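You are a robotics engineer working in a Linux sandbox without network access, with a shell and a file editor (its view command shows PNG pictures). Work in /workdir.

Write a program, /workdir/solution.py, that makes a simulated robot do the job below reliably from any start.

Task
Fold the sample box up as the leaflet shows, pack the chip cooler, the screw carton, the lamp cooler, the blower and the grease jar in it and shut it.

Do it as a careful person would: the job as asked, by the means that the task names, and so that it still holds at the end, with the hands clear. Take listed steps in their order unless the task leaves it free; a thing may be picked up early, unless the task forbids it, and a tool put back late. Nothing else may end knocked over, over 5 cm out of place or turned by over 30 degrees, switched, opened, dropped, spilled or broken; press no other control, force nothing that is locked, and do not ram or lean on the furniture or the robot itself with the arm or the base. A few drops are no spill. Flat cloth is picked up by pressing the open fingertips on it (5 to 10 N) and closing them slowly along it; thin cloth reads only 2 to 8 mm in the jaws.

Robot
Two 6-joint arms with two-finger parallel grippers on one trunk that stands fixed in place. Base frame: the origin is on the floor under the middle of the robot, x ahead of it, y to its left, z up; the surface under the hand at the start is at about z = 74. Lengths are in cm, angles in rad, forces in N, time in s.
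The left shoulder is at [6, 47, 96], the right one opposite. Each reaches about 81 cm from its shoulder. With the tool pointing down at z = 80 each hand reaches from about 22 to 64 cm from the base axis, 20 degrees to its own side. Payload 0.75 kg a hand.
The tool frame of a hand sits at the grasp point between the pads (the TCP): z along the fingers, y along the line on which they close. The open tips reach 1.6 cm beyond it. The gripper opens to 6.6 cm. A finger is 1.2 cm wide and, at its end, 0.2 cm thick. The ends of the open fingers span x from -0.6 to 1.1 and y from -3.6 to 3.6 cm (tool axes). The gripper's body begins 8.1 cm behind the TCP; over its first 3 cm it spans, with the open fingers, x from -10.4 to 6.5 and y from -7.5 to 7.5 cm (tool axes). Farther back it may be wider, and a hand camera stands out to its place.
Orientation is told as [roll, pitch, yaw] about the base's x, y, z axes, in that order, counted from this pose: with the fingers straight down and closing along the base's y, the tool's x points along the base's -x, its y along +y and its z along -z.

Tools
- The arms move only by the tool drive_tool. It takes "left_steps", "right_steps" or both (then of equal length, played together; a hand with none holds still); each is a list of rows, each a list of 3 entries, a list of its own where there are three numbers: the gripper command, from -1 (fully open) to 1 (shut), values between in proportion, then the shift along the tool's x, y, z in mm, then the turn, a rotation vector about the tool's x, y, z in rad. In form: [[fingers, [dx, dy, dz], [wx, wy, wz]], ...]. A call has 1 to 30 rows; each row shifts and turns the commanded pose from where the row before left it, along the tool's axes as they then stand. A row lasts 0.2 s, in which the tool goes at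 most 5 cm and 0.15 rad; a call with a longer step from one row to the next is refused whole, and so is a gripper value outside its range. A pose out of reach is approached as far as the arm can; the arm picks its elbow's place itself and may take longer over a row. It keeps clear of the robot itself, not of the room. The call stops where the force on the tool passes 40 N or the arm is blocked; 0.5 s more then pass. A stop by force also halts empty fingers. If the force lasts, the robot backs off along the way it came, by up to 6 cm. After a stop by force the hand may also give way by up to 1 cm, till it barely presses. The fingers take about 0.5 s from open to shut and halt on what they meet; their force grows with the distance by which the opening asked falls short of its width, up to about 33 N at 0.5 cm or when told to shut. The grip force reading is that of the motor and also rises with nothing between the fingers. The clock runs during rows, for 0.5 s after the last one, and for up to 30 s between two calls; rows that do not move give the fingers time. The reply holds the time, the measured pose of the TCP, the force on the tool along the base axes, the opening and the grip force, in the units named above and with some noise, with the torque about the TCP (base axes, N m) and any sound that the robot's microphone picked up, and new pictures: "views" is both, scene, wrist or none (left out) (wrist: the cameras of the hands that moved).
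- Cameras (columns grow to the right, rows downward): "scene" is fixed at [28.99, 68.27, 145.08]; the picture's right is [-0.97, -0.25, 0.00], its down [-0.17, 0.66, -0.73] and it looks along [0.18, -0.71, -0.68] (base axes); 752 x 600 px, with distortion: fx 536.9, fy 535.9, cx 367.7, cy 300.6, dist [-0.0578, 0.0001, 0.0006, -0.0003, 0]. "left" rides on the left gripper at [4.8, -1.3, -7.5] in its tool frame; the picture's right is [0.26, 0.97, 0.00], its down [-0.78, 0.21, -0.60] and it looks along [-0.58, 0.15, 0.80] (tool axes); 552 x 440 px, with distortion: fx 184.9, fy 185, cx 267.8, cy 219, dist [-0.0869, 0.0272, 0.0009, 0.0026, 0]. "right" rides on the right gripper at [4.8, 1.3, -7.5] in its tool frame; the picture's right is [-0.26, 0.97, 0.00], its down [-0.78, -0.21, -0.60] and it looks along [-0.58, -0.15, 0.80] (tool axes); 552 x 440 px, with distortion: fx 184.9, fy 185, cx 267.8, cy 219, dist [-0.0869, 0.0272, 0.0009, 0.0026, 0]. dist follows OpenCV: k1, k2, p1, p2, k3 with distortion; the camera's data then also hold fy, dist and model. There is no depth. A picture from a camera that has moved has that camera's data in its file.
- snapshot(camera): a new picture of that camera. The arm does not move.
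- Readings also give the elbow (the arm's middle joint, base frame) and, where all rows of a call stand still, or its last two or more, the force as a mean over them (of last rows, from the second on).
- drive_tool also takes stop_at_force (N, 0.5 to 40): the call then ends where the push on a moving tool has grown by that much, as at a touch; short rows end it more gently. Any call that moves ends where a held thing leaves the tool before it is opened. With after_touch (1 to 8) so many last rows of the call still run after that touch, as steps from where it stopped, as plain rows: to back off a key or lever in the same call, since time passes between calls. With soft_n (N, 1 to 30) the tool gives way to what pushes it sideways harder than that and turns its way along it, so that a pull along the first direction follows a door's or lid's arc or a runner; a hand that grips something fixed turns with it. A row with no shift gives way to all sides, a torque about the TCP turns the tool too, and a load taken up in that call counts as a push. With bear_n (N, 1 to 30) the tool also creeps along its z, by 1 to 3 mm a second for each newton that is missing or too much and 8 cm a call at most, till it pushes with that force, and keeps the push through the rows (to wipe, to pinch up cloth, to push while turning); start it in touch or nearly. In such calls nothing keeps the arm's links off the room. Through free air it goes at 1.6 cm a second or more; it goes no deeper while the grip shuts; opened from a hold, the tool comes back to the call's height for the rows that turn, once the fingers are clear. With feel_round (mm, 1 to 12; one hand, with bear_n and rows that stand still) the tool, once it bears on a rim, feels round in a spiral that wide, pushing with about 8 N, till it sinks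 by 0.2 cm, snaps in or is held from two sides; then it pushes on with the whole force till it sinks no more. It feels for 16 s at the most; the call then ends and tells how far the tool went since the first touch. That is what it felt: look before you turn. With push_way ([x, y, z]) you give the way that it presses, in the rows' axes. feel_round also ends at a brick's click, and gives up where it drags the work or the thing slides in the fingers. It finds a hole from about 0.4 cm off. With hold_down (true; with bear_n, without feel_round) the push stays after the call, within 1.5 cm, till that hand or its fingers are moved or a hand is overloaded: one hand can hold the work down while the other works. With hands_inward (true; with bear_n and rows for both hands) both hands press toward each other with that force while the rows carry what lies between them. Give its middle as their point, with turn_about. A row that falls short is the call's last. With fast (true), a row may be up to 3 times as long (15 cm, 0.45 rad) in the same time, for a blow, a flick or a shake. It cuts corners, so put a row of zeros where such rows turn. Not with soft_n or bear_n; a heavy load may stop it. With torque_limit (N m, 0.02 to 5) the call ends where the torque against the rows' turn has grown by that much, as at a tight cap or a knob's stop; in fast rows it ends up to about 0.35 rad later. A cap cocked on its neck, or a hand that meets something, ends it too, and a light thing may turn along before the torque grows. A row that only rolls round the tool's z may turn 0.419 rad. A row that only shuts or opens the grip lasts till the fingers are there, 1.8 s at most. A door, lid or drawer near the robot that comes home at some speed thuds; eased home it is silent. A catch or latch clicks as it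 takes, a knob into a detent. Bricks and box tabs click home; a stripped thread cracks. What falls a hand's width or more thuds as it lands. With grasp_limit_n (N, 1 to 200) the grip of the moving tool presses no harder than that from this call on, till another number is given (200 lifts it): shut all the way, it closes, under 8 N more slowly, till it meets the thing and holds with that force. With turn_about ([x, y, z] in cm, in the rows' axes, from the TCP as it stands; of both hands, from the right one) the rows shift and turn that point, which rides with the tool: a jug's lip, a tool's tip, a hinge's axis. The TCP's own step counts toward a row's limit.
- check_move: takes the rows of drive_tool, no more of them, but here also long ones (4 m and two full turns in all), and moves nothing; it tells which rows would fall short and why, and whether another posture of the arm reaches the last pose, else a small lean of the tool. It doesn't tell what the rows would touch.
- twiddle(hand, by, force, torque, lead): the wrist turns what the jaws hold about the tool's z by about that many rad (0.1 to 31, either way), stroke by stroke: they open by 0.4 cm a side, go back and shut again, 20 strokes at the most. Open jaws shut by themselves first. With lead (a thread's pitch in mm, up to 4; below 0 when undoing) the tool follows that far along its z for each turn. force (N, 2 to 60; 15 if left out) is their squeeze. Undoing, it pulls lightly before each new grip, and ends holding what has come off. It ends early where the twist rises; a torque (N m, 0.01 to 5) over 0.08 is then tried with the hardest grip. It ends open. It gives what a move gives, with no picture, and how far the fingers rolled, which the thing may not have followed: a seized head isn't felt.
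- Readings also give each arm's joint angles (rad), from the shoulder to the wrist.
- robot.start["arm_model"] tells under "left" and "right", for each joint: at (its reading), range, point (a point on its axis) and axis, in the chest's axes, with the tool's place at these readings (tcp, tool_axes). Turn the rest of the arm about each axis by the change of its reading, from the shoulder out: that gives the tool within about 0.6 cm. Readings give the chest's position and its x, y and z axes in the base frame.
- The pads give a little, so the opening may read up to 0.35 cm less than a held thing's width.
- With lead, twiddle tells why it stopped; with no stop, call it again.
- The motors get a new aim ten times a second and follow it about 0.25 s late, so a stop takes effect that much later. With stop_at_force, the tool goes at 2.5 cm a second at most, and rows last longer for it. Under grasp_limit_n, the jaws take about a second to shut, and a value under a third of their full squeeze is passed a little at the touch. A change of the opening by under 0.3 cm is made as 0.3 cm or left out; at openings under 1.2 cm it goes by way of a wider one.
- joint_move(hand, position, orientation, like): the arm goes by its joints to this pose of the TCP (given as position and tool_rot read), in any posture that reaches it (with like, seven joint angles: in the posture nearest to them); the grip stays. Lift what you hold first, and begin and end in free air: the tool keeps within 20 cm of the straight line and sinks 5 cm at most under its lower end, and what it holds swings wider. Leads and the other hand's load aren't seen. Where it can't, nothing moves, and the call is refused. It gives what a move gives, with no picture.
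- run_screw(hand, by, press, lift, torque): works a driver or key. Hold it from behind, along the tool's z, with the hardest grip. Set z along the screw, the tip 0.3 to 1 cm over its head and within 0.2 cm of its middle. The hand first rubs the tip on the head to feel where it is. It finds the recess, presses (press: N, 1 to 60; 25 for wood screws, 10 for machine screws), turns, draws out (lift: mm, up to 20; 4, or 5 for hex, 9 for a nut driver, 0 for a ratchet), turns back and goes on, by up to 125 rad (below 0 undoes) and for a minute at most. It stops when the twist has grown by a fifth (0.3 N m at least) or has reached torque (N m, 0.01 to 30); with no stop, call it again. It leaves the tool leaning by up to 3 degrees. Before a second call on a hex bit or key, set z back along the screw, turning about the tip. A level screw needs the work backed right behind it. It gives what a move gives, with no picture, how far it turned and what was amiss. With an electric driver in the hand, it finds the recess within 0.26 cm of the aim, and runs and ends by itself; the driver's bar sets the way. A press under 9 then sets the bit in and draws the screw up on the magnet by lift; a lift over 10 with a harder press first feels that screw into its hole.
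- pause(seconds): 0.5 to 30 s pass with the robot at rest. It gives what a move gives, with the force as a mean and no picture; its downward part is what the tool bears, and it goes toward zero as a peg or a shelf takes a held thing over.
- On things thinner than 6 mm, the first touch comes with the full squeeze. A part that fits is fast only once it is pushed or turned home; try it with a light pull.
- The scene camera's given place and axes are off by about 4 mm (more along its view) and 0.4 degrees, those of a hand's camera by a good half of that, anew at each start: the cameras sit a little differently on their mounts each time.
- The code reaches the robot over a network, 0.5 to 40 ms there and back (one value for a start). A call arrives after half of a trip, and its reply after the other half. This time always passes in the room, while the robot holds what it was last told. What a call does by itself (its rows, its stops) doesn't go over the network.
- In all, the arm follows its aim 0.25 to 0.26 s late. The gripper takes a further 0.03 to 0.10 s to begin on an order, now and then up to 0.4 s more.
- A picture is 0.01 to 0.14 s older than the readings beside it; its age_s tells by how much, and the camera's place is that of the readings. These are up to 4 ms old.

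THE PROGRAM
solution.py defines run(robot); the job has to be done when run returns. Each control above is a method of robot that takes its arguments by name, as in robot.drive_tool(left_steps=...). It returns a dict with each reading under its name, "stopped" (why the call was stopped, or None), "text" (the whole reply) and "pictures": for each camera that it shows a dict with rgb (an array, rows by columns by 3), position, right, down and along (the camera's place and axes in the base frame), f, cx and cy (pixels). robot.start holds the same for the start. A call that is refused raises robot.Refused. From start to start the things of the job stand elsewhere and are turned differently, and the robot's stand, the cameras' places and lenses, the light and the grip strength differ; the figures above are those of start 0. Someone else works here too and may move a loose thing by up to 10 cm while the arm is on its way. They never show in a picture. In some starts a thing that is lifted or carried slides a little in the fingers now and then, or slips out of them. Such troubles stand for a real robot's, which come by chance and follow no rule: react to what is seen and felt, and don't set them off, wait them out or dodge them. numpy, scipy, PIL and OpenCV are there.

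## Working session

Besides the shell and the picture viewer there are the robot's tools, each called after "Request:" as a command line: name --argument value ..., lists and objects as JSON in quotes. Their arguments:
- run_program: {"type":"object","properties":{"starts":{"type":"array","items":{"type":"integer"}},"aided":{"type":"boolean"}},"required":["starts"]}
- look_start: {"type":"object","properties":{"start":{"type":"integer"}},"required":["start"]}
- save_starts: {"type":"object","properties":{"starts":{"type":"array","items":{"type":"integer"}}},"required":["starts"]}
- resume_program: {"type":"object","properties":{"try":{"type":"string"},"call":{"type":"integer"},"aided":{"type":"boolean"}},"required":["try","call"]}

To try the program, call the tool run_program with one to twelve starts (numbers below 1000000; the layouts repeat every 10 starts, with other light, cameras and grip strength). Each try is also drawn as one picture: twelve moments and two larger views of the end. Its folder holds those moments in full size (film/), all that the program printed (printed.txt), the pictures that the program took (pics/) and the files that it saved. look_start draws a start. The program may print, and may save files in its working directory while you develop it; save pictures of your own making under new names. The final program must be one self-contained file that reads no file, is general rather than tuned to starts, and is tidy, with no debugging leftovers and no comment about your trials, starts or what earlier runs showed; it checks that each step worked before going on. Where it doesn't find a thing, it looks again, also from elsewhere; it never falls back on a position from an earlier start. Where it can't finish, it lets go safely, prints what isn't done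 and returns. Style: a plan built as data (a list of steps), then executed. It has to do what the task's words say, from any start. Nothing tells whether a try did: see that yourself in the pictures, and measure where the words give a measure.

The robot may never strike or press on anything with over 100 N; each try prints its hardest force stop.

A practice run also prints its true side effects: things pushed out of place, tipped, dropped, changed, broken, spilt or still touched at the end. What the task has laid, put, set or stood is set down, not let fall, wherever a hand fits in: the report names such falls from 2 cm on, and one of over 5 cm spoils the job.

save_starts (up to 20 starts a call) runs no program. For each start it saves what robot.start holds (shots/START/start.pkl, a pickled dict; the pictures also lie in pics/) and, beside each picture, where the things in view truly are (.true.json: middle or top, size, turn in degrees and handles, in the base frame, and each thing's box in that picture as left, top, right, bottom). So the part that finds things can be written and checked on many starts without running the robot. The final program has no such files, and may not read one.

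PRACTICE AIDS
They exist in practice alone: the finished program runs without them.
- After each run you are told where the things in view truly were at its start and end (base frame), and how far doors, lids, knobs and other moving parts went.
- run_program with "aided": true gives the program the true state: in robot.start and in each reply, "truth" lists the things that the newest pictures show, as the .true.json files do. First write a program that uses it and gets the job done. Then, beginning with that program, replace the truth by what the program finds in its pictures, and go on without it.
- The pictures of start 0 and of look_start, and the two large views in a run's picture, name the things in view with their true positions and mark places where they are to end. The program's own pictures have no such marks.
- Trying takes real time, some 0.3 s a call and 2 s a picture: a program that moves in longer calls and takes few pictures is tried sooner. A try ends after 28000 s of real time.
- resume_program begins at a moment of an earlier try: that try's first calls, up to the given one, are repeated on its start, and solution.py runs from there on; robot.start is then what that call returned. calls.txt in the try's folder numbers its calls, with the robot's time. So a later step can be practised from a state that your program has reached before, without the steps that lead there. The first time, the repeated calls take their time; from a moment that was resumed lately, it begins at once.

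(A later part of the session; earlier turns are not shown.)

Request:
run_program --starts '[10,13,16,19,20,23,26,29]' --aided true

```text
start 10: the program ran to its end; ended at 978 s after 519 calls; force stops 1, the hardest at 40 N; side effects: none; picture: runs/109_start10/film.png
truly, at the start (base frame, cm): sample box middle [41.3, 3.5, 74.1], turned 4.0 degrees; chip cooler middle [34.8, -24.4, 75.2], turned -83.0 degrees; sample box inside top [41.3, 3.7, 74.3], turned 4.0 degrees; screw carton middle [39.9, -33.1, 75.1], turned -101.0 degrees; lamp cooler middle [47.6, -24.3, 75.2], turned -84.0 degrees; blower middle [55.8, -20.5, 75.0], turned -103.0 degrees; grease jar middle [53.2, -37.1, 75.4], turned -64.0 degrees; sample box left side middle [28.6, 2.6, 74.1], turned to 0.0 degrees (shut 90.0, open 0.0); sample box left back ear middle [27.9, 13.8, 74.1], turned to 0.0 degrees (shut 90.0, open 0.0); sample box left front ear middle [29.4, -8.6, 74.1], turned to -0.0 degrees (shut 90.0, open 0.0); sample box back wall middle [40.6, 14.7, 74.1], turned to -0.0 degrees (shut 90.0, open 0.0); sample box front wall middle [42.1, -7.7, 74.1], turned to -0.0 degrees (shut 90.0, open 0.0); sample box left lid wing middle [28.2, 24.9, 74.1], turned to 0.0 degrees (shut 90.0, open 0.0); sample box wall top middle [42.3, -10.6, 74.1], turned to -0.0 degrees (shut 90.0, open 0.0); sample box inner wall middle [42.5, -13.4, 74.1], turned to -0.0 degrees (shut 90.0, open 0.0); sample box lid middle [39.8, 25.4, 74.1], turned to 0.0 degrees (shut 90.0, open 0.0)
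truly, at the end (base frame, cm): sample box middle [41.5, -1.8, 74.1], turned 1.0 degrees; sample box inside top [41.5, -1.6, 74.3], turned 1.0 degrees; sample box wall top middle [41.7, -10.2, 79.3], turned to 84.6 degrees (shut 90.0, open 0.0); sample box front wall middle [41.7, -10.5, 76.7], turned to 89.5 degrees (shut 90.0, open 0.0); sample box inner wall middle [41.7, -9.8, 76.8], turned to 94.5 degrees (shut 90.0, open 0.0); sample box lid flap middle [41.7, -9.4, 76.5], turned to 87.9 degrees (shut 90.0, open 0.0); sample box back wall middle [41.3, 6.8, 76.7], turned to 90.0 degrees (shut 90.0, open 0.0)
truly, parts that move: sample box left side turns from 90 (shut) to 0 (open) degrees: 0 at the start, 0 to 141.1 on the way, 89.5 at the end; sample box left back ear turns from 90 (shut) to 0 (open) degrees: 0 at the start, -10.7 to 166.8 on the way, 89.6 at the end; sample box left front ear turns from 90 (shut) to 0 (open) degrees: -0 at the start, -10.5 to 165.9 on the way, 89.6 at the end; sample box back wall turns from 90 (shut) to 0 (open) degrees: -0 at the start, -1.8 to 90.5 on the way, 90 at the end; sample box front wall turns from 90 (shut) to 0 (open) degrees: -0 at the start, -0 to 90.6 on the way, 89.5 at the end; sample box left lid wing turns from 90 (shut) to 0 (open) degrees: 0 at the start, -0.3 to 158.3 on the way, 94.4 at the end; sample box wall top turns from 90 (shut) to 0 (open) degrees: -0 at the start, -0 to 86.4 on the way, 84.6 at the end; sample box inner wall turns from 90 (shut) to 0 (open) degrees: -0 at the start, -0 to 124.5 on the way, 94.5 at the end

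start 13: the program ran to its end; ended at 913 s after 488 calls; force stops 0; side effects: none; picture: runs/109_start13/film.png
truly, at the start (base frame, cm): sample box middle [43.2, 5.6, 74.1], turned 6.0 degrees; chip cooler middle [33.5, -22.9, 75.2], turned -62.0 degrees; sample box inside top [43.2, 5.8, 74.3], turned 6.0 degrees; screw carton middle [35.7, -34.8, 75.1], turned -73.0 degrees; lamp cooler middle [47.2, -22.1, 75.2], turned -85.0 degrees; blower middle [55.6, -20.0, 75.0], turned -75.0 degrees; grease jar middle [54.6, -37.5, 75.4], turned -120.0 degrees; sample box left side middle [30.6, 4.4, 74.1], turned to 0.0 degrees (shut 90.0, open 0.0); sample box left front ear middle [31.7, -6.8, 74.1], turned to -0.0 degrees (shut 90.0, open 0.0); sample box left back ear middle [29.5, 15.5, 74.1], turned to 0.0 degrees (shut 90.0, open 0.0); sample box front wall middle [44.3, -5.6, 74.1], turned to -0.0 degrees (shut 90.0, open 0.0); sample box wall top middle [44.6, -8.5, 74.1], turned to -0.0 degrees (shut 90.0, open 0.0); sample box inner wall middle [44.9, -11.3, 74.1], turned to -0.0 degrees (shut 90.0, open 0.0); sample box back wall middle [42.1, 16.8, 74.1], turned to -0.0 degrees (shut 90.0, open 0.0); sample box left lid wing middle [29.4, 26.6, 74.1], turned to 0.0 degrees (shut 90.0, open 0.0); sample box right side middle [55.9, 6.8, 74.1], turned to 0.0 degrees (shut 90.0, open 0.0)
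truly, at the end (base frame, cm): sample box middle [40.8, -1.7, 74.1], turned 2.0 degrees; sample box inside top [40.8, -1.6, 74.3], turned 2.0 degrees; sample box wall top middle [41.0, -10.1, 79.3], turned to 85.8 degrees (shut 90.0, open 0.0); sample box front wall middle [41.0, -10.4, 76.7], turned to 89.4 degrees (shut 90.0, open 0.0); sample box inner wall middle [41.0, -9.7, 76.8], turned to 93.4 degrees (shut 90.0, open 0.0); sample box back wall middle [40.5, 6.9, 76.7], turned to 89.8 degrees (shut 90.0, open 0.0)
truly, parts that move: sample box left side turns from 90 (shut) to 0 (open) degrees: 0 at the start, 0 to 140 on the way, 89.7 at the end; sample box left front ear turns from 90 (shut) to 0 (open) degrees: -0 at the start, -8.3 to 90.2 on the way, 89.6 at the end; sample box left back ear turns from 90 (shut) to 0 (open) degrees: 0 at the start, -8.5 to 165.3 on the way, 90 at the end; sample box front wall turns from 90 (shut) to 0 (open) degrees: -0 at the start, -0 to 90.6 on the way, 89.4 at the end; sample box wall top turns from 90 (shut) to 0 (open) degrees: -0 at the start, -0 to 87.4 on the way, 85.8 at the end; sample box inner wall turns from 90 (shut) to 0 (open) degrees: -0 at the start, -0 to 124.7 on the way, 93.4 at the end; sample box back wall turns from 90 (shut) to 0 (open) degrees: -0 at the start, -1.8 to 90.5 on the way, 89.8 at the end; sample box left lid wing turns from 90 (shut) to 0 (open) degrees: 0 at the start, 0 to 160.1 on the way, 95.5 at the end

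start 16: the program ran to its end; ended at 985 s after 541 calls; force stops 0; side effects: none; picture: runs/109_start16/film.png
truly, at the start (base frame, cm): sample box middle [46.0, 6.7, 74.1], turned -11.0 degrees; chip cooler middle [38.1, -25.0, 75.2], turned -96.0 degrees; sample box inside top [46.1, 6.9, 74.3], turned -11.0 degrees; screw carton middle [50.5, -34.7, 75.1], turned -117.0 degrees; lamp cooler middle [48.2, -24.3, 75.2], turned -84.0 degrees; blower middle [61.3, -17.0, 75.0], turned -97.0 degrees; grease jar middle [57.6, -36.2, 75.4], turned -120.0 degrees; sample box left side middle [33.6, 9.2, 74.1], turned to 0.0 degrees (shut 90.0, open 0.0); sample box left front ear middle [31.4, -1.8, 74.1], turned to -0.0 degrees (shut 90.0, open 0.0); sample box front wall middle [43.8, -4.3, 74.1], turned to -0.0 degrees (shut 90.0, open 0.0); sample box left back ear middle [35.8, 20.2, 74.1], turned to 0.0 degrees (shut 90.0, open 0.0); sample box wall top middle [43.3, -7.1, 74.1], turned to -0.0 degrees (shut 90.0, open 0.0); sample box inner wall middle [42.7, -9.9, 74.1], turned to -0.0 degrees (shut 90.0, open 0.0); sample box back wall middle [48.3, 17.7, 74.1], turned to -0.0 degrees (shut 90.0, open 0.0); sample box right side middle [58.5, 4.2, 74.1], turned to 0.0 degrees (shut 90.0, open 0.0); sample box right front ear middle [56.3, -6.8, 74.1], turned to -0.0 degrees (shut 90.0, open 0.0)
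truly, at the end (base frame, cm): sample box middle [41.1, -1.6, 74.1], turned 0.0 degrees; sample box inside top [41.1, -1.5, 74.3], turned 0.0 degrees; sample box wall top middle [41.2, -10.0, 79.3], turned to 80.7 degrees (shut 90.0, open 0.0); sample box front wall middle [41.2, -10.3, 76.7], turned to 89.5 degrees (shut 90.0, open 0.0); sample box inner wall middle [41.2, -9.6, 76.9], turned to 98.4 degrees (shut 90.0, open 0.0); sample box back wall middle [41.0, 7.0, 76.7], turned to 89.8 degrees (shut 90.0, open 0.0)
truly, parts that move: sample box left side turns from 90 (shut) to 0 (open) degrees: 0 at the start, 0 to 141 on the way, 89.5 at the end; sample box left front ear turns from 90 (shut) to 0 (open) degrees: -0 at the start, -10.3 to 166 on the way, 89.6 at the end; sample box front wall turns from 90 (shut) to 0 (open) degrees: -0 at the start, -0 to 90.6 on the way, 89.5 at the end; sample box left back ear turns from 90 (shut) to 0 (open) degrees: 0 at the start, -10.5 to 167.9 on the way, 89.6 at the end; sample box wall top turns from 90 (shut) to 0 (open) degrees: -0 at the start, -0 to 82.3 on the way, 80.7 at the end; sample box inner wall turns from 90 (shut) to 0 (open) degrees: -0 at the start, -0 to 124.9 on the way, 98.4 at the end; sample box back wall turns from 90 (shut) to 0 (open) degrees: -0 at the start, -1.8 to 90.5 on the way, 89.8 at the end; sample box right side turns from 90 (shut) to 0 (open) degrees: 0 at the start, 0 to 142.5 on the way, 89.5 at the end

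start 19: the program ran to its end; ended at 1000 s after 546 calls; force stops 1, the hardest at 40 N; side effects: none; picture: runs/109_start19/film.png
truly, at the start (base frame, cm): sample box middle [42.6, 2.2, 74.1], turned -15.0 degrees; chip cooler middle [37.8, -20.7, 75.2], turned -95.0 degrees; sample box inside top [42.7, 2.4, 74.3], turned -15.0 degrees; screw carton middle [33.6, -32.4, 75.1], turned -96.0 degrees; lamp cooler middle [48.7, -23.3, 75.2], turned -96.0 degrees; blower middle [58.6, -18.1, 75.0], turned -102.0 degrees; grease jar middle [48.9, -35.5, 75.4], turned -87.0 degrees; sample box left side middle [30.3, 5.5, 74.1], turned to 0.0 degrees (shut 90.0, open 0.0); sample box left front ear middle [27.4, -5.3, 74.1], turned to -0.0 degrees (shut 90.0, open 0.0); sample box front wall middle [39.7, -8.6, 74.1], turned to -0.0 degrees (shut 90.0, open 0.0); sample box wall top middle [38.9, -11.4, 74.1], turned to -0.0 degrees (shut 90.0, open 0.0); sample box inner wall middle [38.2, -14.2, 74.1], turned to -0.0 degrees (shut 90.0, open 0.0); sample box left back ear middle [33.3, 16.3, 74.1], turned to 0.0 degrees (shut 90.0, open 0.0); sample box back wall middle [45.6, 13.0, 74.1], turned to -0.0 degrees (shut 90.0, open 0.0); sample box right side middle [54.9, -1.1, 74.1], turned to 0.0 degrees (shut 90.0, open 0.0); sample box right front ear middle [52.0, -12.0, 74.1], turned to -0.0 degrees (shut 90.0, open 0.0)
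truly, at the end (base frame, cm): sample box middle [41.1, -2.2, 74.1], turned 1.0 degrees; sample box inside top [41.1, -2.1, 74.3], turned 1.0 degrees; sample box wall top middle [41.2, -10.6, 79.3], turned to 86.0 degrees (shut 90.0, open 0.0); sample box front wall middle [41.2, -10.9, 76.7], turned to 89.4 degrees (shut 90.0, open 0.0); sample box inner wall middle [41.2, -10.2, 76.8], turned to 93.2 degrees (shut 90.0, open 0.0); sample box back wall middle [41.1, 6.4, 76.7], turned to 89.9 degrees (shut 90.0, open 0.0)
truly, parts that move: sample box left side turns from 90 (shut) to 0 (open) degrees: 0 at the start, 0 to 140.9 on the way, 89.9 at the end; sample box left front ear turns from 90 (shut) to 0 (open) degrees: -0 at the start, -10.1 to 166.2 on the way, 89.6 at the end; sample box front wall turns from 90 (shut) to 0 (open) degrees: -0 at the start, -0 to 90.6 on the way, 89.4 at the end; sample box wall top turns from 90 (shut) to 0 (open) degrees: -0 at the start, -0 to 87.8 on the way, 86 at the end; sample box inner wall turns from 90 (shut) to 0 (open) degrees: -0 at the start, -0 to 124.6 on the way, 93.2 at the end; sample box left back ear turns from 90 (shut) to 0 (open) degrees: 0 at the start, -10.3 to 165.6 on the way, 89.6 at the end; sample box back wall turns from 90 (shut) to 0 (open) degrees: -0 at the start, -1.8 to 90.5 on the way, 89.9 at the end; sample box right side turns from 90 (shut) to 0 (open) degrees: 0 at the start, 0 to 143.2 on the way, 89.5 at the end

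start 20: the program ran to its end; ended at 957 s after 507 calls; force stops 0; side effects: none; picture: runs/109_start20/film.png
truly, at the start (base frame, cm): sample box middle [41.3, 3.5, 74.1], turned 4.0 degrees; chip cooler middle [34.8, -24.4, 75.2], turned -83.0 degrees; sample box inside top [41.3, 3.7, 74.3], turned 4.0 degrees; screw carton middle [39.9, -33.1, 75.1], turned -101.0 degrees; lamp cooler middle [47.6, -24.3, 75.2], turned -84.0 degrees; blower middle [55.8, -20.5, 75.0], turned -103.0 degrees; grease jar middle [53.2, -37.1, 75.4], turned -64.0 degrees; sample box left side middle [28.6, 2.6, 74.1], turned to 0.0 degrees (shut 90.0, open 0.0); sample box left back ear middle [27.9, 13.8, 74.1], turned to 0.0 degrees (shut 90.0, open 0.0); sample box left front ear middle [29.4, -8.6, 74.1], turned to -0.0 degrees (shut 90.0, open 0.0); sample box back wall middle [40.6, 14.7, 74.1], turned to -0.0 degrees (shut 90.0, open 0.0); sample box front wall middle [42.1, -7.7, 74.1], turned to -0.0 degrees (shut 90.0, open 0.0); sample box left lid wing middle [28.2, 24.9, 74.1], turned to 0.0 degrees (shut 90.0, open 0.0); sample box wall top middle [42.3, -10.6, 74.1], turned to -0.0 degrees (shut 90.0, open 0.0); sample box inner wall middle [42.5, -13.4, 74.1], turned to -0.0 degrees (shut 90.0, open 0.0); sample box lid middle [39.8, 25.4, 74.1], turned to 0.0 degrees (shut 90.0, open 0.0)
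truly, at the end (base frame, cm): sample box middle [41.8, -1.4, 74.1], turned 1.0 degrees; sample box inside top [41.8, -1.2, 74.3], turned 1.0 degrees; sample box wall top middle [41.9, -9.8, 79.3], turned to 78.0 degrees (shut 90.0, open 0.0); sample box front wall middle [41.9, -10.1, 76.7], turned to 89.6 degrees (shut 90.0, open 0.0); sample box inner wall middle [41.9, -9.4, 76.9], turned to 101.0 degrees (shut 90.0, open 0.0); sample box back wall middle [41.7, 7.2, 76.7], turned to 90.0 degrees (shut 90.0, open 0.0)
truly, parts that move: sample box left side turns from 90 (shut) to 0 (open) degrees: 0 at the start, 0 to 140.2 on the way, 89.5 at the end; sample box left back ear turns from 90 (shut) to 0 (open) degrees: 0 at the start, -8.9 to 165.4 on the way, 89.4 at the end; sample box left front ear turns from 90 (shut) to 0 (open) degrees: -0 at the start, -8.7 to 90 on the way, 89.6 at the end; sample box back wall turns from 90 (shut) to 0 (open) degrees: -0 at the start, -1.8 to 90.5 on the way, 90 at the end; sample box front wall turns from 90 (shut) to 0 (open) degrees: -0 at the start, -0 to 90.6 on the way, 89.6 at the end; sample box left lid wing turns from 90 (shut) to 0 (open) degrees: 0 at the start, 0 to 155.5 on the way, 91.5 at the end; sample box wall top turns from 90 (shut) to 0 (open) degrees: -0 at the start, -0 to 79.7 on the way, 78 at the end; sample box inner wall turns from 90 (shut) to 0 (open) degrees: -0 at the start, -0 to 125.4 on the way, 101 at the end

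start 23: the program ran to its end; ended at 959 s after 527 calls; force stops 0; side effects: none; picture: runs/109_start23/film.png
truly, at the start (base frame, cm): sample box middle [43.2, 5.6, 74.1], turned 6.0 degrees; chip cooler middle [33.5, -22.9, 75.2], turned -62.0 degrees; sample box inside top [43.2, 5.8, 74.3], turned 6.0 degrees; screw carton middle [35.7, -34.8, 75.1], turned -73.0 degrees; lamp cooler middle [47.2, -22.1, 75.2], turned -85.0 degrees; blower middle [55.6, -20.0, 75.0], turned -75.0 degrees; grease jar middle [54.6, -37.5, 75.4], turned -120.0 degrees; sample box left side middle [30.6, 4.4, 74.1], turned to 0.0 degrees (shut 90.0, open 0.0); sample box left front ear middle [31.7, -6.8, 74.1], turned to -0.0 degrees (shut 90.0, open 0.0); sample box left back ear middle [29.5, 15.5, 74.1], turned to 0.0 degrees (shut 90.0, open 0.0); sample box front wall middle [44.3, -5.6, 74.1], turned to -0.0 degrees (shut 90.0, open 0.0); sample box wall top middle [44.6, -8.5, 74.1], turned to -0.0 degrees (shut 90.0, open 0.0); sample box inner wall middle [44.9, -11.3, 74.1], turned to -0.0 degrees (shut 90.0, open 0.0); sample box back wall middle [42.1, 16.8, 74.1], turned to -0.0 degrees (shut 90.0, open 0.0); sample box left lid wing middle [29.4, 26.6, 74.1], turned to 0.0 degrees (shut 90.0, open 0.0); sample box right side middle [55.9, 6.8, 74.1], turned to 0.0 degrees (shut 90.0, open 0.0)
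truly, at the end (base frame, cm): sample box middle [40.7, -1.4, 74.1], turned 2.0 degrees; sample box inside top [40.7, -1.2, 74.3], turned 2.0 degrees; sample box wall top middle [41.0, -9.7, 79.3], turned to 84.4 degrees (shut 90.0, open 0.0); sample box front wall middle [41.0, -10.0, 76.7], turned to 89.5 degrees (shut 90.0, open 0.0); sample box inner wall middle [40.9, -9.3, 76.8], turned to 94.8 degrees (shut 90.0, open 0.0); sample box back wall middle [40.5, 7.3, 76.7], turned to 89.6 degrees (shut 90.0, open 0.0)
truly, parts that move: sample box left side turns from 90 (shut) to 0 (open) degrees: 0 at the start, 0 to 138.8 on the way, 89.7 at the end; sample box left front ear turns from 90 (shut) to 0 (open) degrees: -0 at the start, -6.4 to 168.5 on the way, 89.6 at the end; sample box left back ear turns from 90 (shut) to 0 (open) degrees: 0 at the start, -6.5 to 164.5 on the way, 89.5 at the end; sample box front wall turns from 90 (shut) to 0 (open) degrees: -0 at the start, -0 to 90.7 on the way, 89.5 at the end; sample box wall top turns from 90 (shut) to 0 (open) degrees: -0 at the start, -0 to 86.2 on the way, 84.4 at the end; sample box inner wall turns from 90 (shut) to 0 (open) degrees: -0 at the start, -0 to 125.8 on the way, 94.8 at the end; sample box back wall turns from 90 (shut) to 0 (open) degrees: -0 at the start, -1.7 to 90.3 on the way, 89.6 at the end; sample box left lid wing turns from 90 (shut) to 0 (open) degrees: 0 at the start, 0 to 156.3 on the way, 88 at the end

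start 26: the program ran to its end; ended at 954 s after 509 calls; force stops 0; side effects: none; picture: runs/109_start26/film.png
truly, at the start (base frame, cm): sample box middle [46.0, 6.7, 74.1], turned -11.0 degrees; chip cooler middle [38.1, -25.0, 75.2], turned -96.0 degrees; sample box inside top [46.1, 6.9, 74.3], turned -11.0 degrees; screw carton middle [50.5, -34.7, 75.1], turned -117.0 degrees; lamp cooler middle [48.2, -24.3, 75.2], turned -84.0 degrees; blower middle [61.3, -17.0, 75.0], turned -97.0 degrees; grease jar middle [57.6, -36.2, 75.4], turned -120.0 degrees; sample box left side middle [33.6, 9.2, 74.1], turned to 0.0 degrees (shut 90.0, open 0.0); sample box left front ear middle [31.4, -1.8, 74.1], turned to -0.0 degrees (shut 90.0, open 0.0); sample box left back ear middle [35.8, 20.2, 74.1], turned to 0.0 degrees (shut 90.0, open 0.0); sample box front wall middle [43.8, -4.3, 74.1], turned to -0.0 degrees (shut 90.0, open 0.0); sample box wall top middle [43.3, -7.1, 74.1], turned to -0.0 degrees (shut 90.0, open 0.0); sample box back wall middle [48.3, 17.7, 74.1], turned to -0.0 degrees (shut 90.0, open 0.0); sample box inner wall middle [42.7, -9.9, 74.1], turned to -0.0 degrees (shut 90.0, open 0.0); sample box right side middle [58.5, 4.2, 74.1], turned to 0.0 degrees (shut 90.0, open 0.0); sample box left lid wing middle [39.0, 30.8, 74.1], turned to 0.0 degrees (shut 90.0, open 0.0)
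truly, at the end (base frame, cm): sample box middle [41.1, -2.0, 74.1], turned 1.0 degrees; sample box inside top [41.1, -1.8, 74.3], turned 1.0 degrees; sample box wall top middle [41.2, -10.3, 79.3], turned to 81.2 degrees (shut 90.0, open 0.0); sample box front wall middle [41.2, -10.7, 76.7], turned to 89.5 degrees (shut 90.0, open 0.0); sample box inner wall middle [41.2, -9.9, 76.8], turned to 97.9 degrees (shut 90.0, open 0.0); sample box lid flap middle [41.2, -9.6, 76.5], turned to 87.8 degrees (shut 90.0, open 0.0); sample box back wall middle [41.0, 6.7, 76.7], turned to 89.9 degrees (shut 90.0, open 0.0)
truly, parts that move: sample box left side turns from 90 (shut) to 0 (open) degrees: 0 at the start, 0 to 140.8 on the way, 89.5 at the end; sample box left front ear turns from 90 (shut) to 0 (open) degrees: -0 at the start, -10 to 165.3 on the way, 89.6 at the end; sample box left back ear turns from 90 (shut) to 0 (open) degrees: 0 at the start, -10.2 to 165.9 on the way, 89.6 at the end; sample box front wall turns from 90 (shut) to 0 (open) degrees: -0 at the start, -0 to 90.6 on the way, 89.5 at the end; sample box wall top turns from 90 (shut) to 0 (open) degrees: -0 at the start, -0 to 82.5 on the way, 81.2 at the end; sample box back wall turns from 90 (shut) to 0 (open) degrees: -0 at the start, -1.8 to 90.5 on the way, 89.9 at the end; sample box inner wall turns from 90 (shut) to 0 (open) degrees: -0 at the start, -0 to 124.4 on the way, 97.9 at the end; sample box right side turns from 90 (shut) to 0 (open) degrees: 0 at the start, 0 to 143.2 on the way, 89.5 at the end

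start 29: the program ran to its end; ended at 975 s after 520 calls; force stops 0; side effects: none; picture: runs/109_start29/film.png
truly, at the start (base frame, cm): sample box middle [42.6, 2.2, 74.1], turned -15.0 degrees; chip cooler middle [37.8, -20.7, 75.2], turned -95.0 degrees; sample box inside top [42.7, 2.4, 74.3], turned -15.0 degrees; screw carton middle [33.6, -32.4, 75.1], turned -96.0 degrees; lamp cooler middle [48.7, -23.3, 75.2], turned -96.0 degrees; blower middle [58.6, -18.1, 75.0], turned -102.0 degrees; grease jar middle [48.9, -35.5, 75.4], turned -87.0 degrees; sample box left side middle [30.3, 5.5, 74.1], turned to 0.0 degrees (shut 90.0, open 0.0); sample box left back ear middle [33.3, 16.3, 74.1], turned to 0.0 degrees (shut 90.0, open 0.0); sample box left front ear middle [27.4, -5.3, 74.1], turned to -0.0 degrees (shut 90.0, open 0.0); sample box back wall middle [45.6, 13.0, 74.1], turned to -0.0 degrees (shut 90.0, open 0.0); sample box front wall middle [39.7, -8.6, 74.1], turned to -0.0 degrees (shut 90.0, open 0.0); sample box wall top middle [38.9, -11.4, 74.1], turned to -0.0 degrees (shut 90.0, open 0.0); sample box inner wall middle [38.2, -14.2, 74.1], turned to -0.0 degrees (shut 90.0, open 0.0); sample box right side middle [54.9, -1.1, 74.1], turned to 0.0 degrees (shut 90.0, open 0.0); sample box left lid wing middle [37.2, 26.7, 74.1], turned to 0.0 degrees (shut 90.0, open 0.0)
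truly, at the end (base frame, cm): sample box middle [41.1, -1.4, 74.1], turned 1.0 degrees; sample box inside top [41.1, -1.3, 74.3], turned 1.0 degrees; sample box wall top middle [41.3, -9.8, 79.3], turned to 80.7 degrees (shut 90.0, open 0.0); sample box left front ear middle [34.0, -9.9, 76.7], turned to 89.6 degrees (shut 90.0, open 0.0); sample box front wall middle [41.3, -10.1, 76.7], turned to 89.5 degrees (shut 90.0, open 0.0); sample box inner wall middle [41.3, -9.4, 76.9], turned to 98.4 degrees (shut 90.0, open 0.0); sample box back wall middle [40.9, 7.2, 76.7], turned to 89.7 degrees (shut 90.0, open 0.0)
truly, parts that move: sample box left side turns from 90 (shut) to 0 (open) degrees: 0 at the start, 0 to 141 on the way, 89.5 at the end; sample box left back ear turns from 90 (shut) to 0 (open) degrees: 0 at the start, -10.7 to 168.8 on the way, 90.1 at the end; sample box left front ear turns from 90 (shut) to 0 (open) degrees: -0 at the start, -10.5 to 166.5 on the way, 89.6 at the end; sample box back wall turns from 90 (shut) to 0 (open) degrees: -0 at the start, -1.5 to 90.5 on the way, 89.7 at the end; sample box front wall turns from 90 (shut) to 0 (open) degrees: -0 at the start, -0 to 90.6 on the way, 89.5 at the end; sample box wall top turns from 90 (shut) to 0 (open) degrees: -0 at the start, -0 to 82.4 on the way, 80.7 at the end; sample box inner wall turns from 90 (shut) to 0 (open) degrees: -0 at the start, -0 to 124.1 on the way, 98.4 at the end; sample box right side turns from 90 (shut) to 0 (open) degrees: 0 at the start, 0 to 143.2 on the way, 89.5 at the end
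```

```bash
cd /workdir/dev; ./sm 109
```

```text
109_start10 2:63 3:29 4:45!#~ 5:45 6:19 7:46 8:46 9:10 10:60 11:78~ 12:43 13:71~ 14:56~ 15:23 16:32 17:27 18:25 19:27 20:26 21:7 22:87 
109_start13 2:61 3:27 4:17 5:29 6:19 7:53 8:54 9:10 10:56 11:70 12:41 13:72~ 14:55~ 15:23 16:28 17:26 18:30 19:24 20:29 21:7 22:85 
109_start16 2:80 3:28 4:20~ 5:30 6:13 7:55 8:53 9:11 10:57 11:95 12:42 13:68~ 14:58~ 15:23 16:42~ 17:38 18:22 19:22 20:27 21:6 22:87 
109_start19 2:140!# 3:27 4:20~ 5:30 6:20 7:46 8:45 9:10 10:57 11:72 12:42 13:68 14:56~ 15:24 16:30 17:24 18:27 19:25 20:27 21:7 22:86 
109_start20 2:62 3:27 4:21~ 5:28 6:19 7:52 8:53 9:10 10:56 11:97 12:41 13:74~~~ 14:58~ 15:23 16:29 17:32 18:24 19:27 20:28 21:7 22:83 
109_start23 2:61 3:27 4:17 5:30 6:12 7:55 8:53 9:9 10:57 11:79 12:40 13:69~ 14:56 15:24 16:25 17:31 18:23 19:42 20:26 21:31 22:90 
109_start26 2:82 3:28 4:20~ 5:30 6:19 7:52 8:53 9:11 10:57 11:71 12:41 13:73~ 14:56~ 15:24 16:26 17:34 18:23 19:21 20:29 21:7 22:85 
109_start29 2:98 3:27 4:21~ 5:30 6:13 7:52 8:46 9:10 10:57 11:70 12:41 13:70~ 14:55~ 15:25 16:31 17:26 18:27 19:28 20:27 21:7 22:85 
```

```bash
cd /workdir/dev; for d in ../runs/109_*; do tail -1 $d/notes.txt | sed 's/.*| //'; done; ls ../runs/109_start10 | head -50 | tr '\n' ' '; echo; W=150 ./nn 109_start10 4 5; W=150 ./nn 109_start19 2 3; W=150 ./nn 109_start23 21 22;  W=150 ./nn 109_start23 19 20; W=150 ./nn 109_start16 16 18
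```

```text
d[-0.6 -0.2  0.3] n90 f90 nF90 fF90 nB90 fB90 F90 R85 I94 K90 L92 nW94 fW94 T88
d[ 0.4 -0.1 -0.4] n90 f90 nF90 fF90 nB90 fB90 F89 R86 I93 K90 L92 nW96 fW95 T88
d[ 0.1 -0.1  0.5] n90 f90 nF90 fF90 nB90 fB90 F90 R81 I98 K90 L92 nW93 fW93 T88
d[ 0.3 -0.3 -0.6] n90 f90 nF90 fF90 nB90 fB90 F89 R86 I93 K90 L92 nW96 fW93 T88
d[-0.6 -0.2 -0.3] n90 f90 nF90 fF90 nB89 fB89 F90 R78 I101 K90 L92 nW92 fW92 T88
d[ 0.5 -0.  -0.9] n90 f90 nF90 fF90 nB90 fB90 F90 R84 I95 K90 L93 nW88 fW91 T87
d[ 0.1 -0.1 -0.3] n90 f90 nF90 fF89 nB90 fB90 F90 R81 I98 K90 L92 nW96 fW92 T88
d[ 0.  -0.4  0.3] n90 f90 nF90 fF90 nB90 fB90 F90 R81 I98 K90 L93 nW92 fW94 T88
calls.txt ck1.pkl ck10.pkl ck11.pkl ck12.pkl ck13.pkl ck14.pkl ck15.pkl ck16.pkl ck17.pkl ck18.pkl ck19.pkl ck2.pkl ck20.pkl ck21.pkl ck22.pkl ck23.pkl ck3.pkl ck4.pkl ck5.pkl ck6.pkl ck7.pkl ck8.pkl ck9.pkl film film.png notes.txt pics printed.txt shots.pkl solution.py 
203 == 4 lift_far 44
206 look7 293 1.00 n84 f29 | d[-0.7 -0.2 -0.4] n84 f29 nF-1 fF1 
211 pinned l tip[12.3 2.1 -0.1] err[0.3 0.1 -0.] gap5.02 g0.0 F[22. -10. 8.] n84 f29 nF-1 fF1 [39.9 21.4 3.] 
211 STOP drive_tool row 5 (left hand): the held thing left the tool; the comman [-3. 1. -0.] [1. -1. 1.]
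215 half l tip[11.5 2.2 -0.] err[0.3 0.2 -0.] gap2.96 g2.0 F[20. -7. 9.] n84 f48 nF-1 fF1 [39.5 21.4 3.] 
218 shut l tip[10.1 2.2 0.] err[0. 0.2 -0.1] gap0.21 g33.5 F[16. -8. 12.] n84 f86 nF-1 fF1 [39.5 21.4 3.] 
220 over l tip[9.9 1.9 0.4] err[-0.2 -0.1 0.1] gap0.29 g33.6 F[10. -9. -1.] n84 f112 nF-1 fF1 [39.3 21.2 2.] 
220 STOP drive_tool row 2 (left hand): the force on the tool passed its limit a [1. 1. 5.] [0. -0. 2.]
223 SETBACK a hand was stopped on its way
248 look8 593 0.99 n82 f61 | d[-0.6 -0.1 -0.1] n83 f58 nF-1 
248 look9 595 0.99 n82 f61 | d[-0.6 -0.1 -0.1] n83 f58 nF-1 
248 look10 592 0.99 n82 f61 | d[-0.6 -0.1 -0.1] n83 f58 nF-1 
248 look11 592 0.99 n82 f61 | d[-0.6 -0.1 -0.1] n83 f58 nF-1 
248 == 5 turn_side far
115 == 2 crease_far (41, 9, -22)
115 stance (3, -1) 2.2
120 press right 0.5 tilt 20 gap 2.7
125 look0 187 0.64 | d[0.3 0.4 -0.1] 
129 held r tip[11.5 -7. 0.4] err[-0. 0. 0.] gap0.0 g22.6 F[8. 5. 17.] [42.6 2.2 -15.] 
129 look1 340 0.99 | d[0.3 -0.2 -0.] 
133 STOP drive_tool row 7 (left hand): the force on the tool passed its limit a [-3. 4. 1.] [-9. -6. 3.]
137 SETBACK a hand was stopped on its way
165 look2 503 0.96 n2 | d[0.2 -0.2 -0.2] 
165 look3 513 0.96 n2 | d[0.2 -0.2 -0.2] 
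165 look4 512 0.96 n2 | d[0.2 -0.2 -0.2] 
165 look5 495 0.96 n2 | d[0.2 -0.2 -0.2] 
165 stance (4.5, -1) 2.2
172 press right 0.4 tilt 20 gap 2.7
177 look6 214 0.66 n6 | d[0.4 0.4 -0.2] 
181 held r tip[11.5 -7. 0.4] err[-0. -0. 0.1] gap0.0 g25.8 F[8. 4. 17.] [42.6 2.2 -15.] 
181 look7 362 0.98 f-1 | d[0.3 -0.3 0.1] 
188 lifted l tip[-11.7 5. 5.2] err[-0.1 0.5 -0.4] gap6.59 g0.1 F[-1. -4. -7.] o18/75.75 n4 f9 F1 K3 [42.9 2.2 -16.] 
190 wedged l tip[-11.6 5. 5.4] err[-0.6 0.5 -0.7] gap6.62 g0.2 F[-9. -1. -5.] o23/75.73 n8 f8 F2 K2 [42.9 2.2 -16.] 
192 scooped l tip[-9. 4.5 10.4] err[0.1 0. 0.1] gap6.59 g0.1 F[6. -11. -6.] o19/75.76 n11 [42.8 2.3 -16.] 
194 pinch l tip[-10. 4.5 10.6] err[0.2 -0. 0.2] gap0.0 g25.1 F[7. -11. -8.] o21/75.75 n11 [42.8 2.3 -16.] 
197 look8 308 0.99 n16 | d[0.2 -0.3 0.1] n11
197 stance (3, -1) 2.2
201 press right 0.4 tilt 20 gap 2.7
202 look9 300 0.74 n16 | d[0.3 0.3 0.] n11
206 held r tip[11.6 -6.9 0.4] err[0. 0.1 0.] gap0.0 g25.6 F[11. 8. 21.] n11 [42.8 2.3 -16.] 
206 look10 325 0.98 n18 | d[0.2 -0.3 0.2] n11
214 lifted l tip[-10.9 3.1 5.7] err[-0.2 0.1 -0.3] gap6.59 g0.0 F[5. -11. -7.] o20/75.74 n23 f8 F2 K2 [42.9 2.2 -16.] 
215 wedged l tip[-10.6 3.1 7.] err[-0.2 0.1 -0.3] gap6.59 g0.1 F[2. -7. -6.] o22/75.72 n25 f11 F2 K3 [43. 2.2 -16.] 
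217 scooped l tip[-8.5 2.8 11.5] err[-0.2 -0.2 -0.1] gap6.59 g0.1 F[5. -10. -6.] o20/75.75 n23 f21 F3 K5 [43.4 2. -16.] 
219 pinch l tip[-9.7 3.2 10.7] err[0.5 0.2 0.3] gap0.18 g33.2 F[14. -19. -4.] o19/75.79 n19 f26 F3 K6 [43.7 2. -16.] 
223 look11 222 0.86 n76 f7 | d[0.2 -0.3 0.2] n71 f11
226 press right 1.9 tilt 37 gap 1.6
230 look12 378 0.79 n75 f10 | d[0.1 -0.2 -0.4] n72 f11
234 held r tip[11.6 -6.9 0.4] err[0. 0.1 0.] gap0.0 g25.8 F[-10. -7. 18.] n72 f1 [40.9 9.3 -22.] 
245 tipped l tip[-1.6 2.3 19.7] err[-0.5 -0.8 -0.3] gap0.18 g33.3 F[-12. 4. -1.] o22/75.49 n30 f52 fF4 F3 K8 [44.9 7.2 -18.] 
251 look13 383 0.78 n75 f27 | d[0.3 -0.3 -0.2] n72 f28 fF1 F2 K-2
255 == 3 turn_side near
837 == 21 check_packed
845 look52 150 0.85 nB97 K18 L19 nW86 fW93 T60 | d[0.5 -0.2 -0.7] n90 f89 F90 R84 I95 K16 L23 nW88 fW92 T59
845 grip screw carton 6.7
855 at r tip[-5. 4.2 0.6] err[0.1 0. -0.] gap5.59 g0.1 F[-9. -13. 6.] n90 f89 F90 R84 I95 K16 L23 nW88 fW92 T59 [40.7 -1.3 2.] 
857 gripped 3.6 r tip[-5. 4.4 0.5] err[0.1 0.3 -0.1] gap3.5 g10.6 F[-8. -12. 2.] n90 f89 F90 R84 I95 K16 L23 nW88 fW92 T59 [40.7 -1.3 2.] 
859 carry r tip[-5.2 4.2 7.9] err[-0.1 0.1 -0.3] gap3.5 g10.6 F[-0. -1. -7.] n90 f89 F90 R84 I95 K16 L23 nW88 fW92 T59 [40.7 -1.3 2.] 
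860 carry r tip[-4.9 4.2 7.9] err[0.1 0.1 -0.2] gap3.5 g10.3 F[-14. -16. 0.] n90 f89 F90 R84 I95 K16 L23 nW88 fW92 T59 [40.7 -1.3 2.] 
862 carry r tip[-5. 3.9 1.5] err[0. -0.2 -0.2] gap3.5 g10.5 F[-1. -1. 4.] n90 f89 F90 R84 I95 K16 L23 nW88 fW92 T59 [40.7 -1.3 2.] 
863 carry r tip[-5. 4. 0.5] err[0.1 -0.1 -0.1] gap3.5 g10.5 F[1. 2. 6.] n90 f89 F90 R84 I95 K16 L23 nW88 fW92 T59 [40.7 -1.3 2.] 
868 == 22 shut
769 == 19 pack blower
769 look45 141 0.74 K19 L15 nW86 fW92 T64 | d[0.5 -1.1 -0.7] n90 f89 F90 R84 I95 K16 L23 nW88 fW92 T59
769 grip blower 3.6
772 moved [62.10124625 -20.10821708 74. 285.] [55.93159554 -20.23503887 74. 283.]
772 look46 189 0.87 K21 L16 nW86 fW93 T62 | d[0.4 -0.1 -0.6] n90 f89 F90 R84 I95 K16 L23 nW88 fW92 T59
772 grip blower 2.3
775 moved [63.81044178 -19.98524789 74. 270.] [62.10124625 -20.10821708 74. 285.]
775 look47 186 0.86 K20 L17 nW86 fW93 T61 | d[0.4 -0.1 -0.6] n90 f89 F90 R84 I95 K16 L23 nW88 fW92 T59
775 grip blower 4.6
779 moved [63.94915357 -19.8477812 74. 249.] [63.81044178 -19.98524789 74. 270.]
779 look48 194 0.88 K20 L17 nW87 fW93 T61 | d[0.4 -0.1 -0.6] n90 f89 F90 R84 I95 K16 L23 nW88 fW92 T59
779 grip blower 7.0
785 moved [63.82297372 -19.85180603 74. 277.] [63.94915357 -19.8477812 74. 249.]
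785 look49 146 0.88 nB93 K20 L18 nW86 fW93 T60 | d[0.4 -0.1 -0.6] n90 f89 F90 R84 I95 K16 L23 nW88 fW92 T59
785 grip blower 4.0
793 at r tip[22.8 -18.9 0.6] err[0.1 0.1 0.1] gap6.6 g0.0 F[-15. -8. 7.] n90 f89 F90 R84 I95 K16 L23 nW88 fW92 T59 [40.7 -1.4 2.] 
794 gripped 5.0 r tip[23. -18.9 0.7] err[0.3 0.1 0.2] gap4.95 g10.7 F[-12. -6. 5.] n90 f89 F90 R84 I95 K16 L23 nW88 fW92 T59 [40.7 -1.4 2.] 
796 carry r tip[22.8 -19. 8.2] err[0.1 0.1 0.2] gap4.95 g10.8 F[-0. -1. -8.] n90 f89 F90 R84 I95 K16 L23 nW88 fW92 T59 [40.7 -1.4 2.] 
800 carry r tip[5.3 4.4 8.3] err[-0.1 0.1 0.] gap4.95 g10.6 F[-14. -14. 2.] n90 f89 F90 R84 I95 K16 L23 nW88 fW92 T59 [40.7 -1.4 2.] 
802 carry r tip[5.5 4.5 1.8] err[0.1 0.2 0.] gap4.95 g10.4 F[-12. -12. 7.] n90 f89 F90 R84 I95 K16 L23 nW88 fW92 T59 [40.7 -1.4 2.] 
803 carry r tip[5.6 4.5 1.] err[0.2 0.2 0.3] gap4.95 g10.8 F[-3. -3. 5.] n90 f89 F90 R84 I95 K16 L23 nW88 fW92 T59 [40.7 -1.4 2.] 
807 look50 148 0.84 nB93 K19 L18 nW86 fW93 T60 | d[0.5 -0.2 -0.7] n90 f89 F90 R84 I95 K16 L23 nW88 fW92 T59
807 grip blower 7.2
811 moved [46.65536412 2.50169741 74.28 351.] [46.55055437 2.95229454 74.28 317.]
811 == 20 pack grease jar
739 == 16 pack chip cooler
744 look45 137 1.00 K21 L17 nW92 fW94 T60 | d[0.1 -0.1 -0.2] K18 L21 nW93 fW94 T59
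744 grip chip cooler 1.4
752 at r tip[-2.9 -23.1 0.4] err[0.1 0.1 0.1] gap6.6 g0.0 F[3. 2. 5.] K18 L21 nW93 fW94 T59 [41. -1.5 1.] 
754 gripped 5.0 r tip[-3. -23.2 0.2] err[-0. 0. -0.1] gap4.94 g15.3 F[0. 0. 7.] K18 L21 nW93 fW94 T59 [41. -1.5 1.] 
754 STOP drive_tool row 5 (right hand): the held thing left the tool; the comma [-1. -0. -1.] [-3. -2. -1.]
758 carry r tip[-2.9 -23. 7.8] err[0. 0. 0.] gap0.0 g26.0 F[-3. -2. -1.] K18 L21 nW93 fW94 T59 [41. -1.5 1.] 
761 look46 139 1.00 K20 L18 nW92 fW93 T60 | d[0.1 -0.1 -0.2] K18 L21 nW93 fW94 T59
761 grip chip cooler 1.4
767 at r tip[-3.1 -23. 0.3] err[-0.1 -0. -0.] gap6.58 g0.1 F[-0. -1. 4.] K18 L21 nW93 fW94 T59 [41. -1.5 1.] 
768 gripped 5.0 r tip[-3. -23. 0.3] err[-0.1 0. -0.1] gap4.94 g16.1 F[2. 0. 6.] K18 L21 nW93 fW94 T59 [41. -1.5 1.] 
770 carry r tip[-3. -22.8 7.9] err[-0.1 0.2 0.] gap4.94 g15.9 F[-0. -1. -8.] K18 L21 nW93 fW94 T59 [41. -1.5 1.] 
774 carry r tip[-5.2 -2.6 7.9] err[-0.2 0. -0.2] gap4.94 g15.8 F[-10. -15. -1.] K18 L21 nW93 fW94 T59 [41. -1.5 1.] 
776 carry r tip[-5.2 -2.6 1.4] err[-0.2 0. -0.3] gap4.94 g16.2 F[-0. -1. 3.] K18 L21 nW93 fW94 T59 [41. -1.5 1.] 
777 carry r tip[-5.2 -2.5 0.5] err[-0.2 0.1 -0.1] gap4.94 g16.3 F[1. 2. 7.] K18 L21 nW93 fW94 T59 [41. -1.5 1.] 
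781 == 17 pack screw carton
781 look47 151 1.00 K19 L19 nW92 fW93 T60 | d[0.1 -0. -0.2] K18 L21 nW93 fW94 T59
781 grip screw carton 0.6
797 moved [50.74914122 -34.75158201 74. 63.] [50.84339977 -35.02156196 74. 79.]
797 look48 154 1.00 K18 L20 nW92 fW92 T59 | d[0.1 -0. -0.2] K18 L21 nW93 fW94 T59
797 grip screw carton 0.6
802 at r tip[9.2 -33. 0.3] err[-0. 0.1 -0.1] gap5.59 g0.0 F[-10. -1. 5.] K18 L21 nW93 fW94 T59 [41. -1.6 1.] 
805 gripped 3.6 r tip[9.3 -32.9 0.3] err[0.1 0.2 -0.1] gap3.51 g8.6 F[-3. 0. 3.] K18 L21 nW93 fW94 T59 [41. -1.6 1.] 
806 carry r tip[9.2 -32.9 7.7] err[-0. 0.1 -0.2] gap3.51 g7.3 F[-2. 0. -8.] K18 L21 nW93 fW94 T59 [41. -1.6 1.] 
811 carry r tip[-4.9 4.1 7.9] err[0.1 0. -0.2] gap3.51 g7.9 F[-9. -15. -1.] K18 L21 nW93 fW94 T59 [41. -1.6 1.] 
813 carry r tip[-5. 4.1 1.6] err[-0. 0. -0.1] gap3.51 g8.1 F[2. 3. 7.] K18 L21 nW93 fW94 T59 [41. -1.6 1.] 
814 carry r tip[-4.9 4.4 1.4] err[0.1 0.3 0.9] gap3.54 g8.6 F[-4. -9. 14.] K18 L21 nW93 fW94 T59 [41. -1.6 1.] 
819 == 18 pack lamp cooler
```

View /workdir/runs/109_start23/film.png

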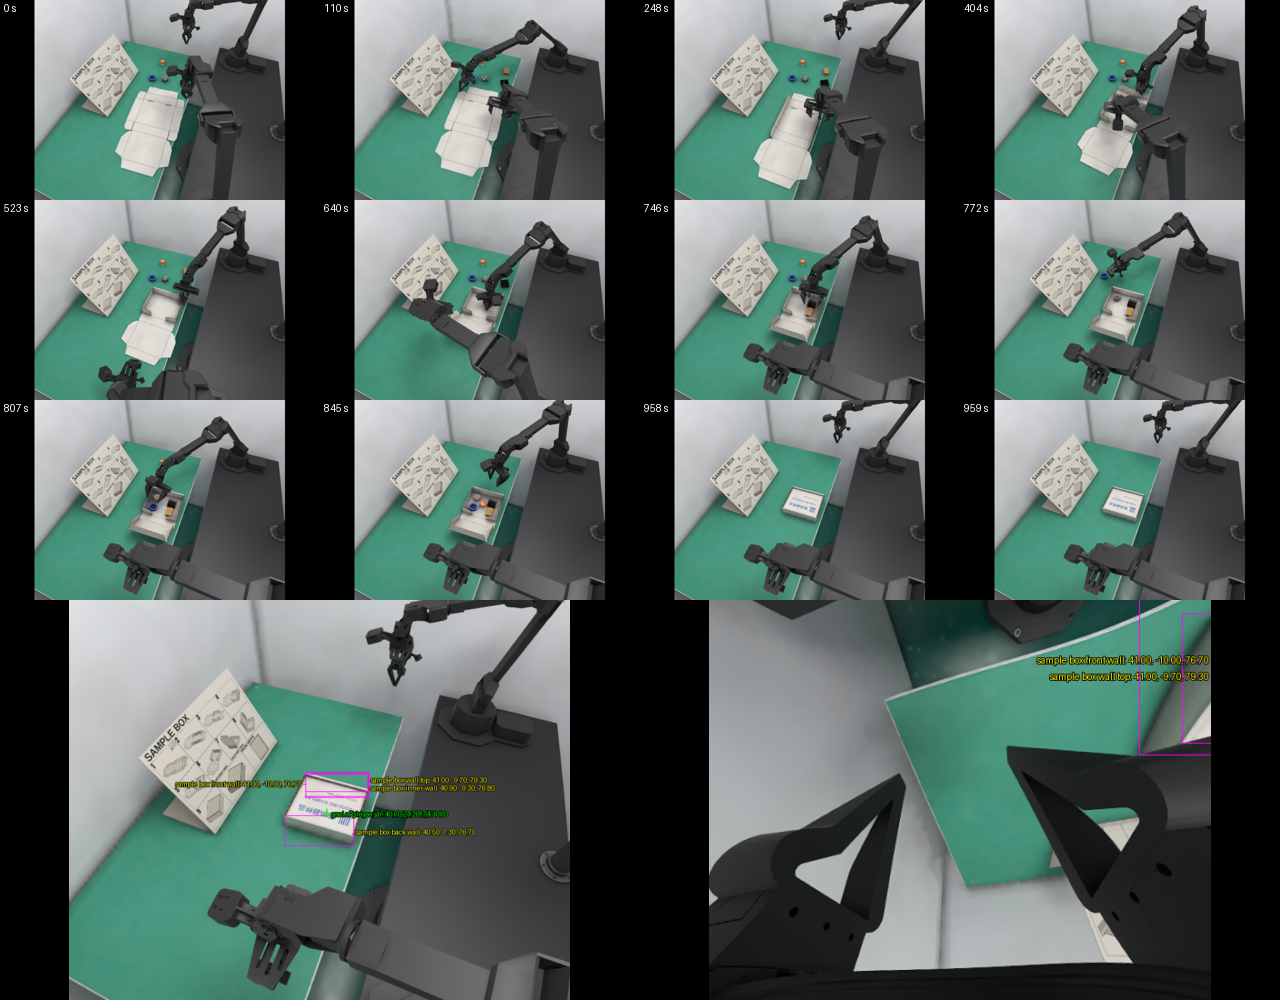

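```bash
cd /workdir; ls; ls /tmp/*.png | head -60 | tr '\n' ' '; find . -iname '*leaf*' | head; du -sh runs; df -h . | tail -1
```

```text
dev
pics
runs
shots
solution.py
start0
/tmp/a.png /tmp/b.png /tmp/leaf.png /tmp/m.png /tmp/m0.png /tmp/m4.png /tmp/m8.png /tmp/o.png /tmp/tpl.png 5.8G	runs
/dev/vda        252G  7.3G   74G   9% /
```

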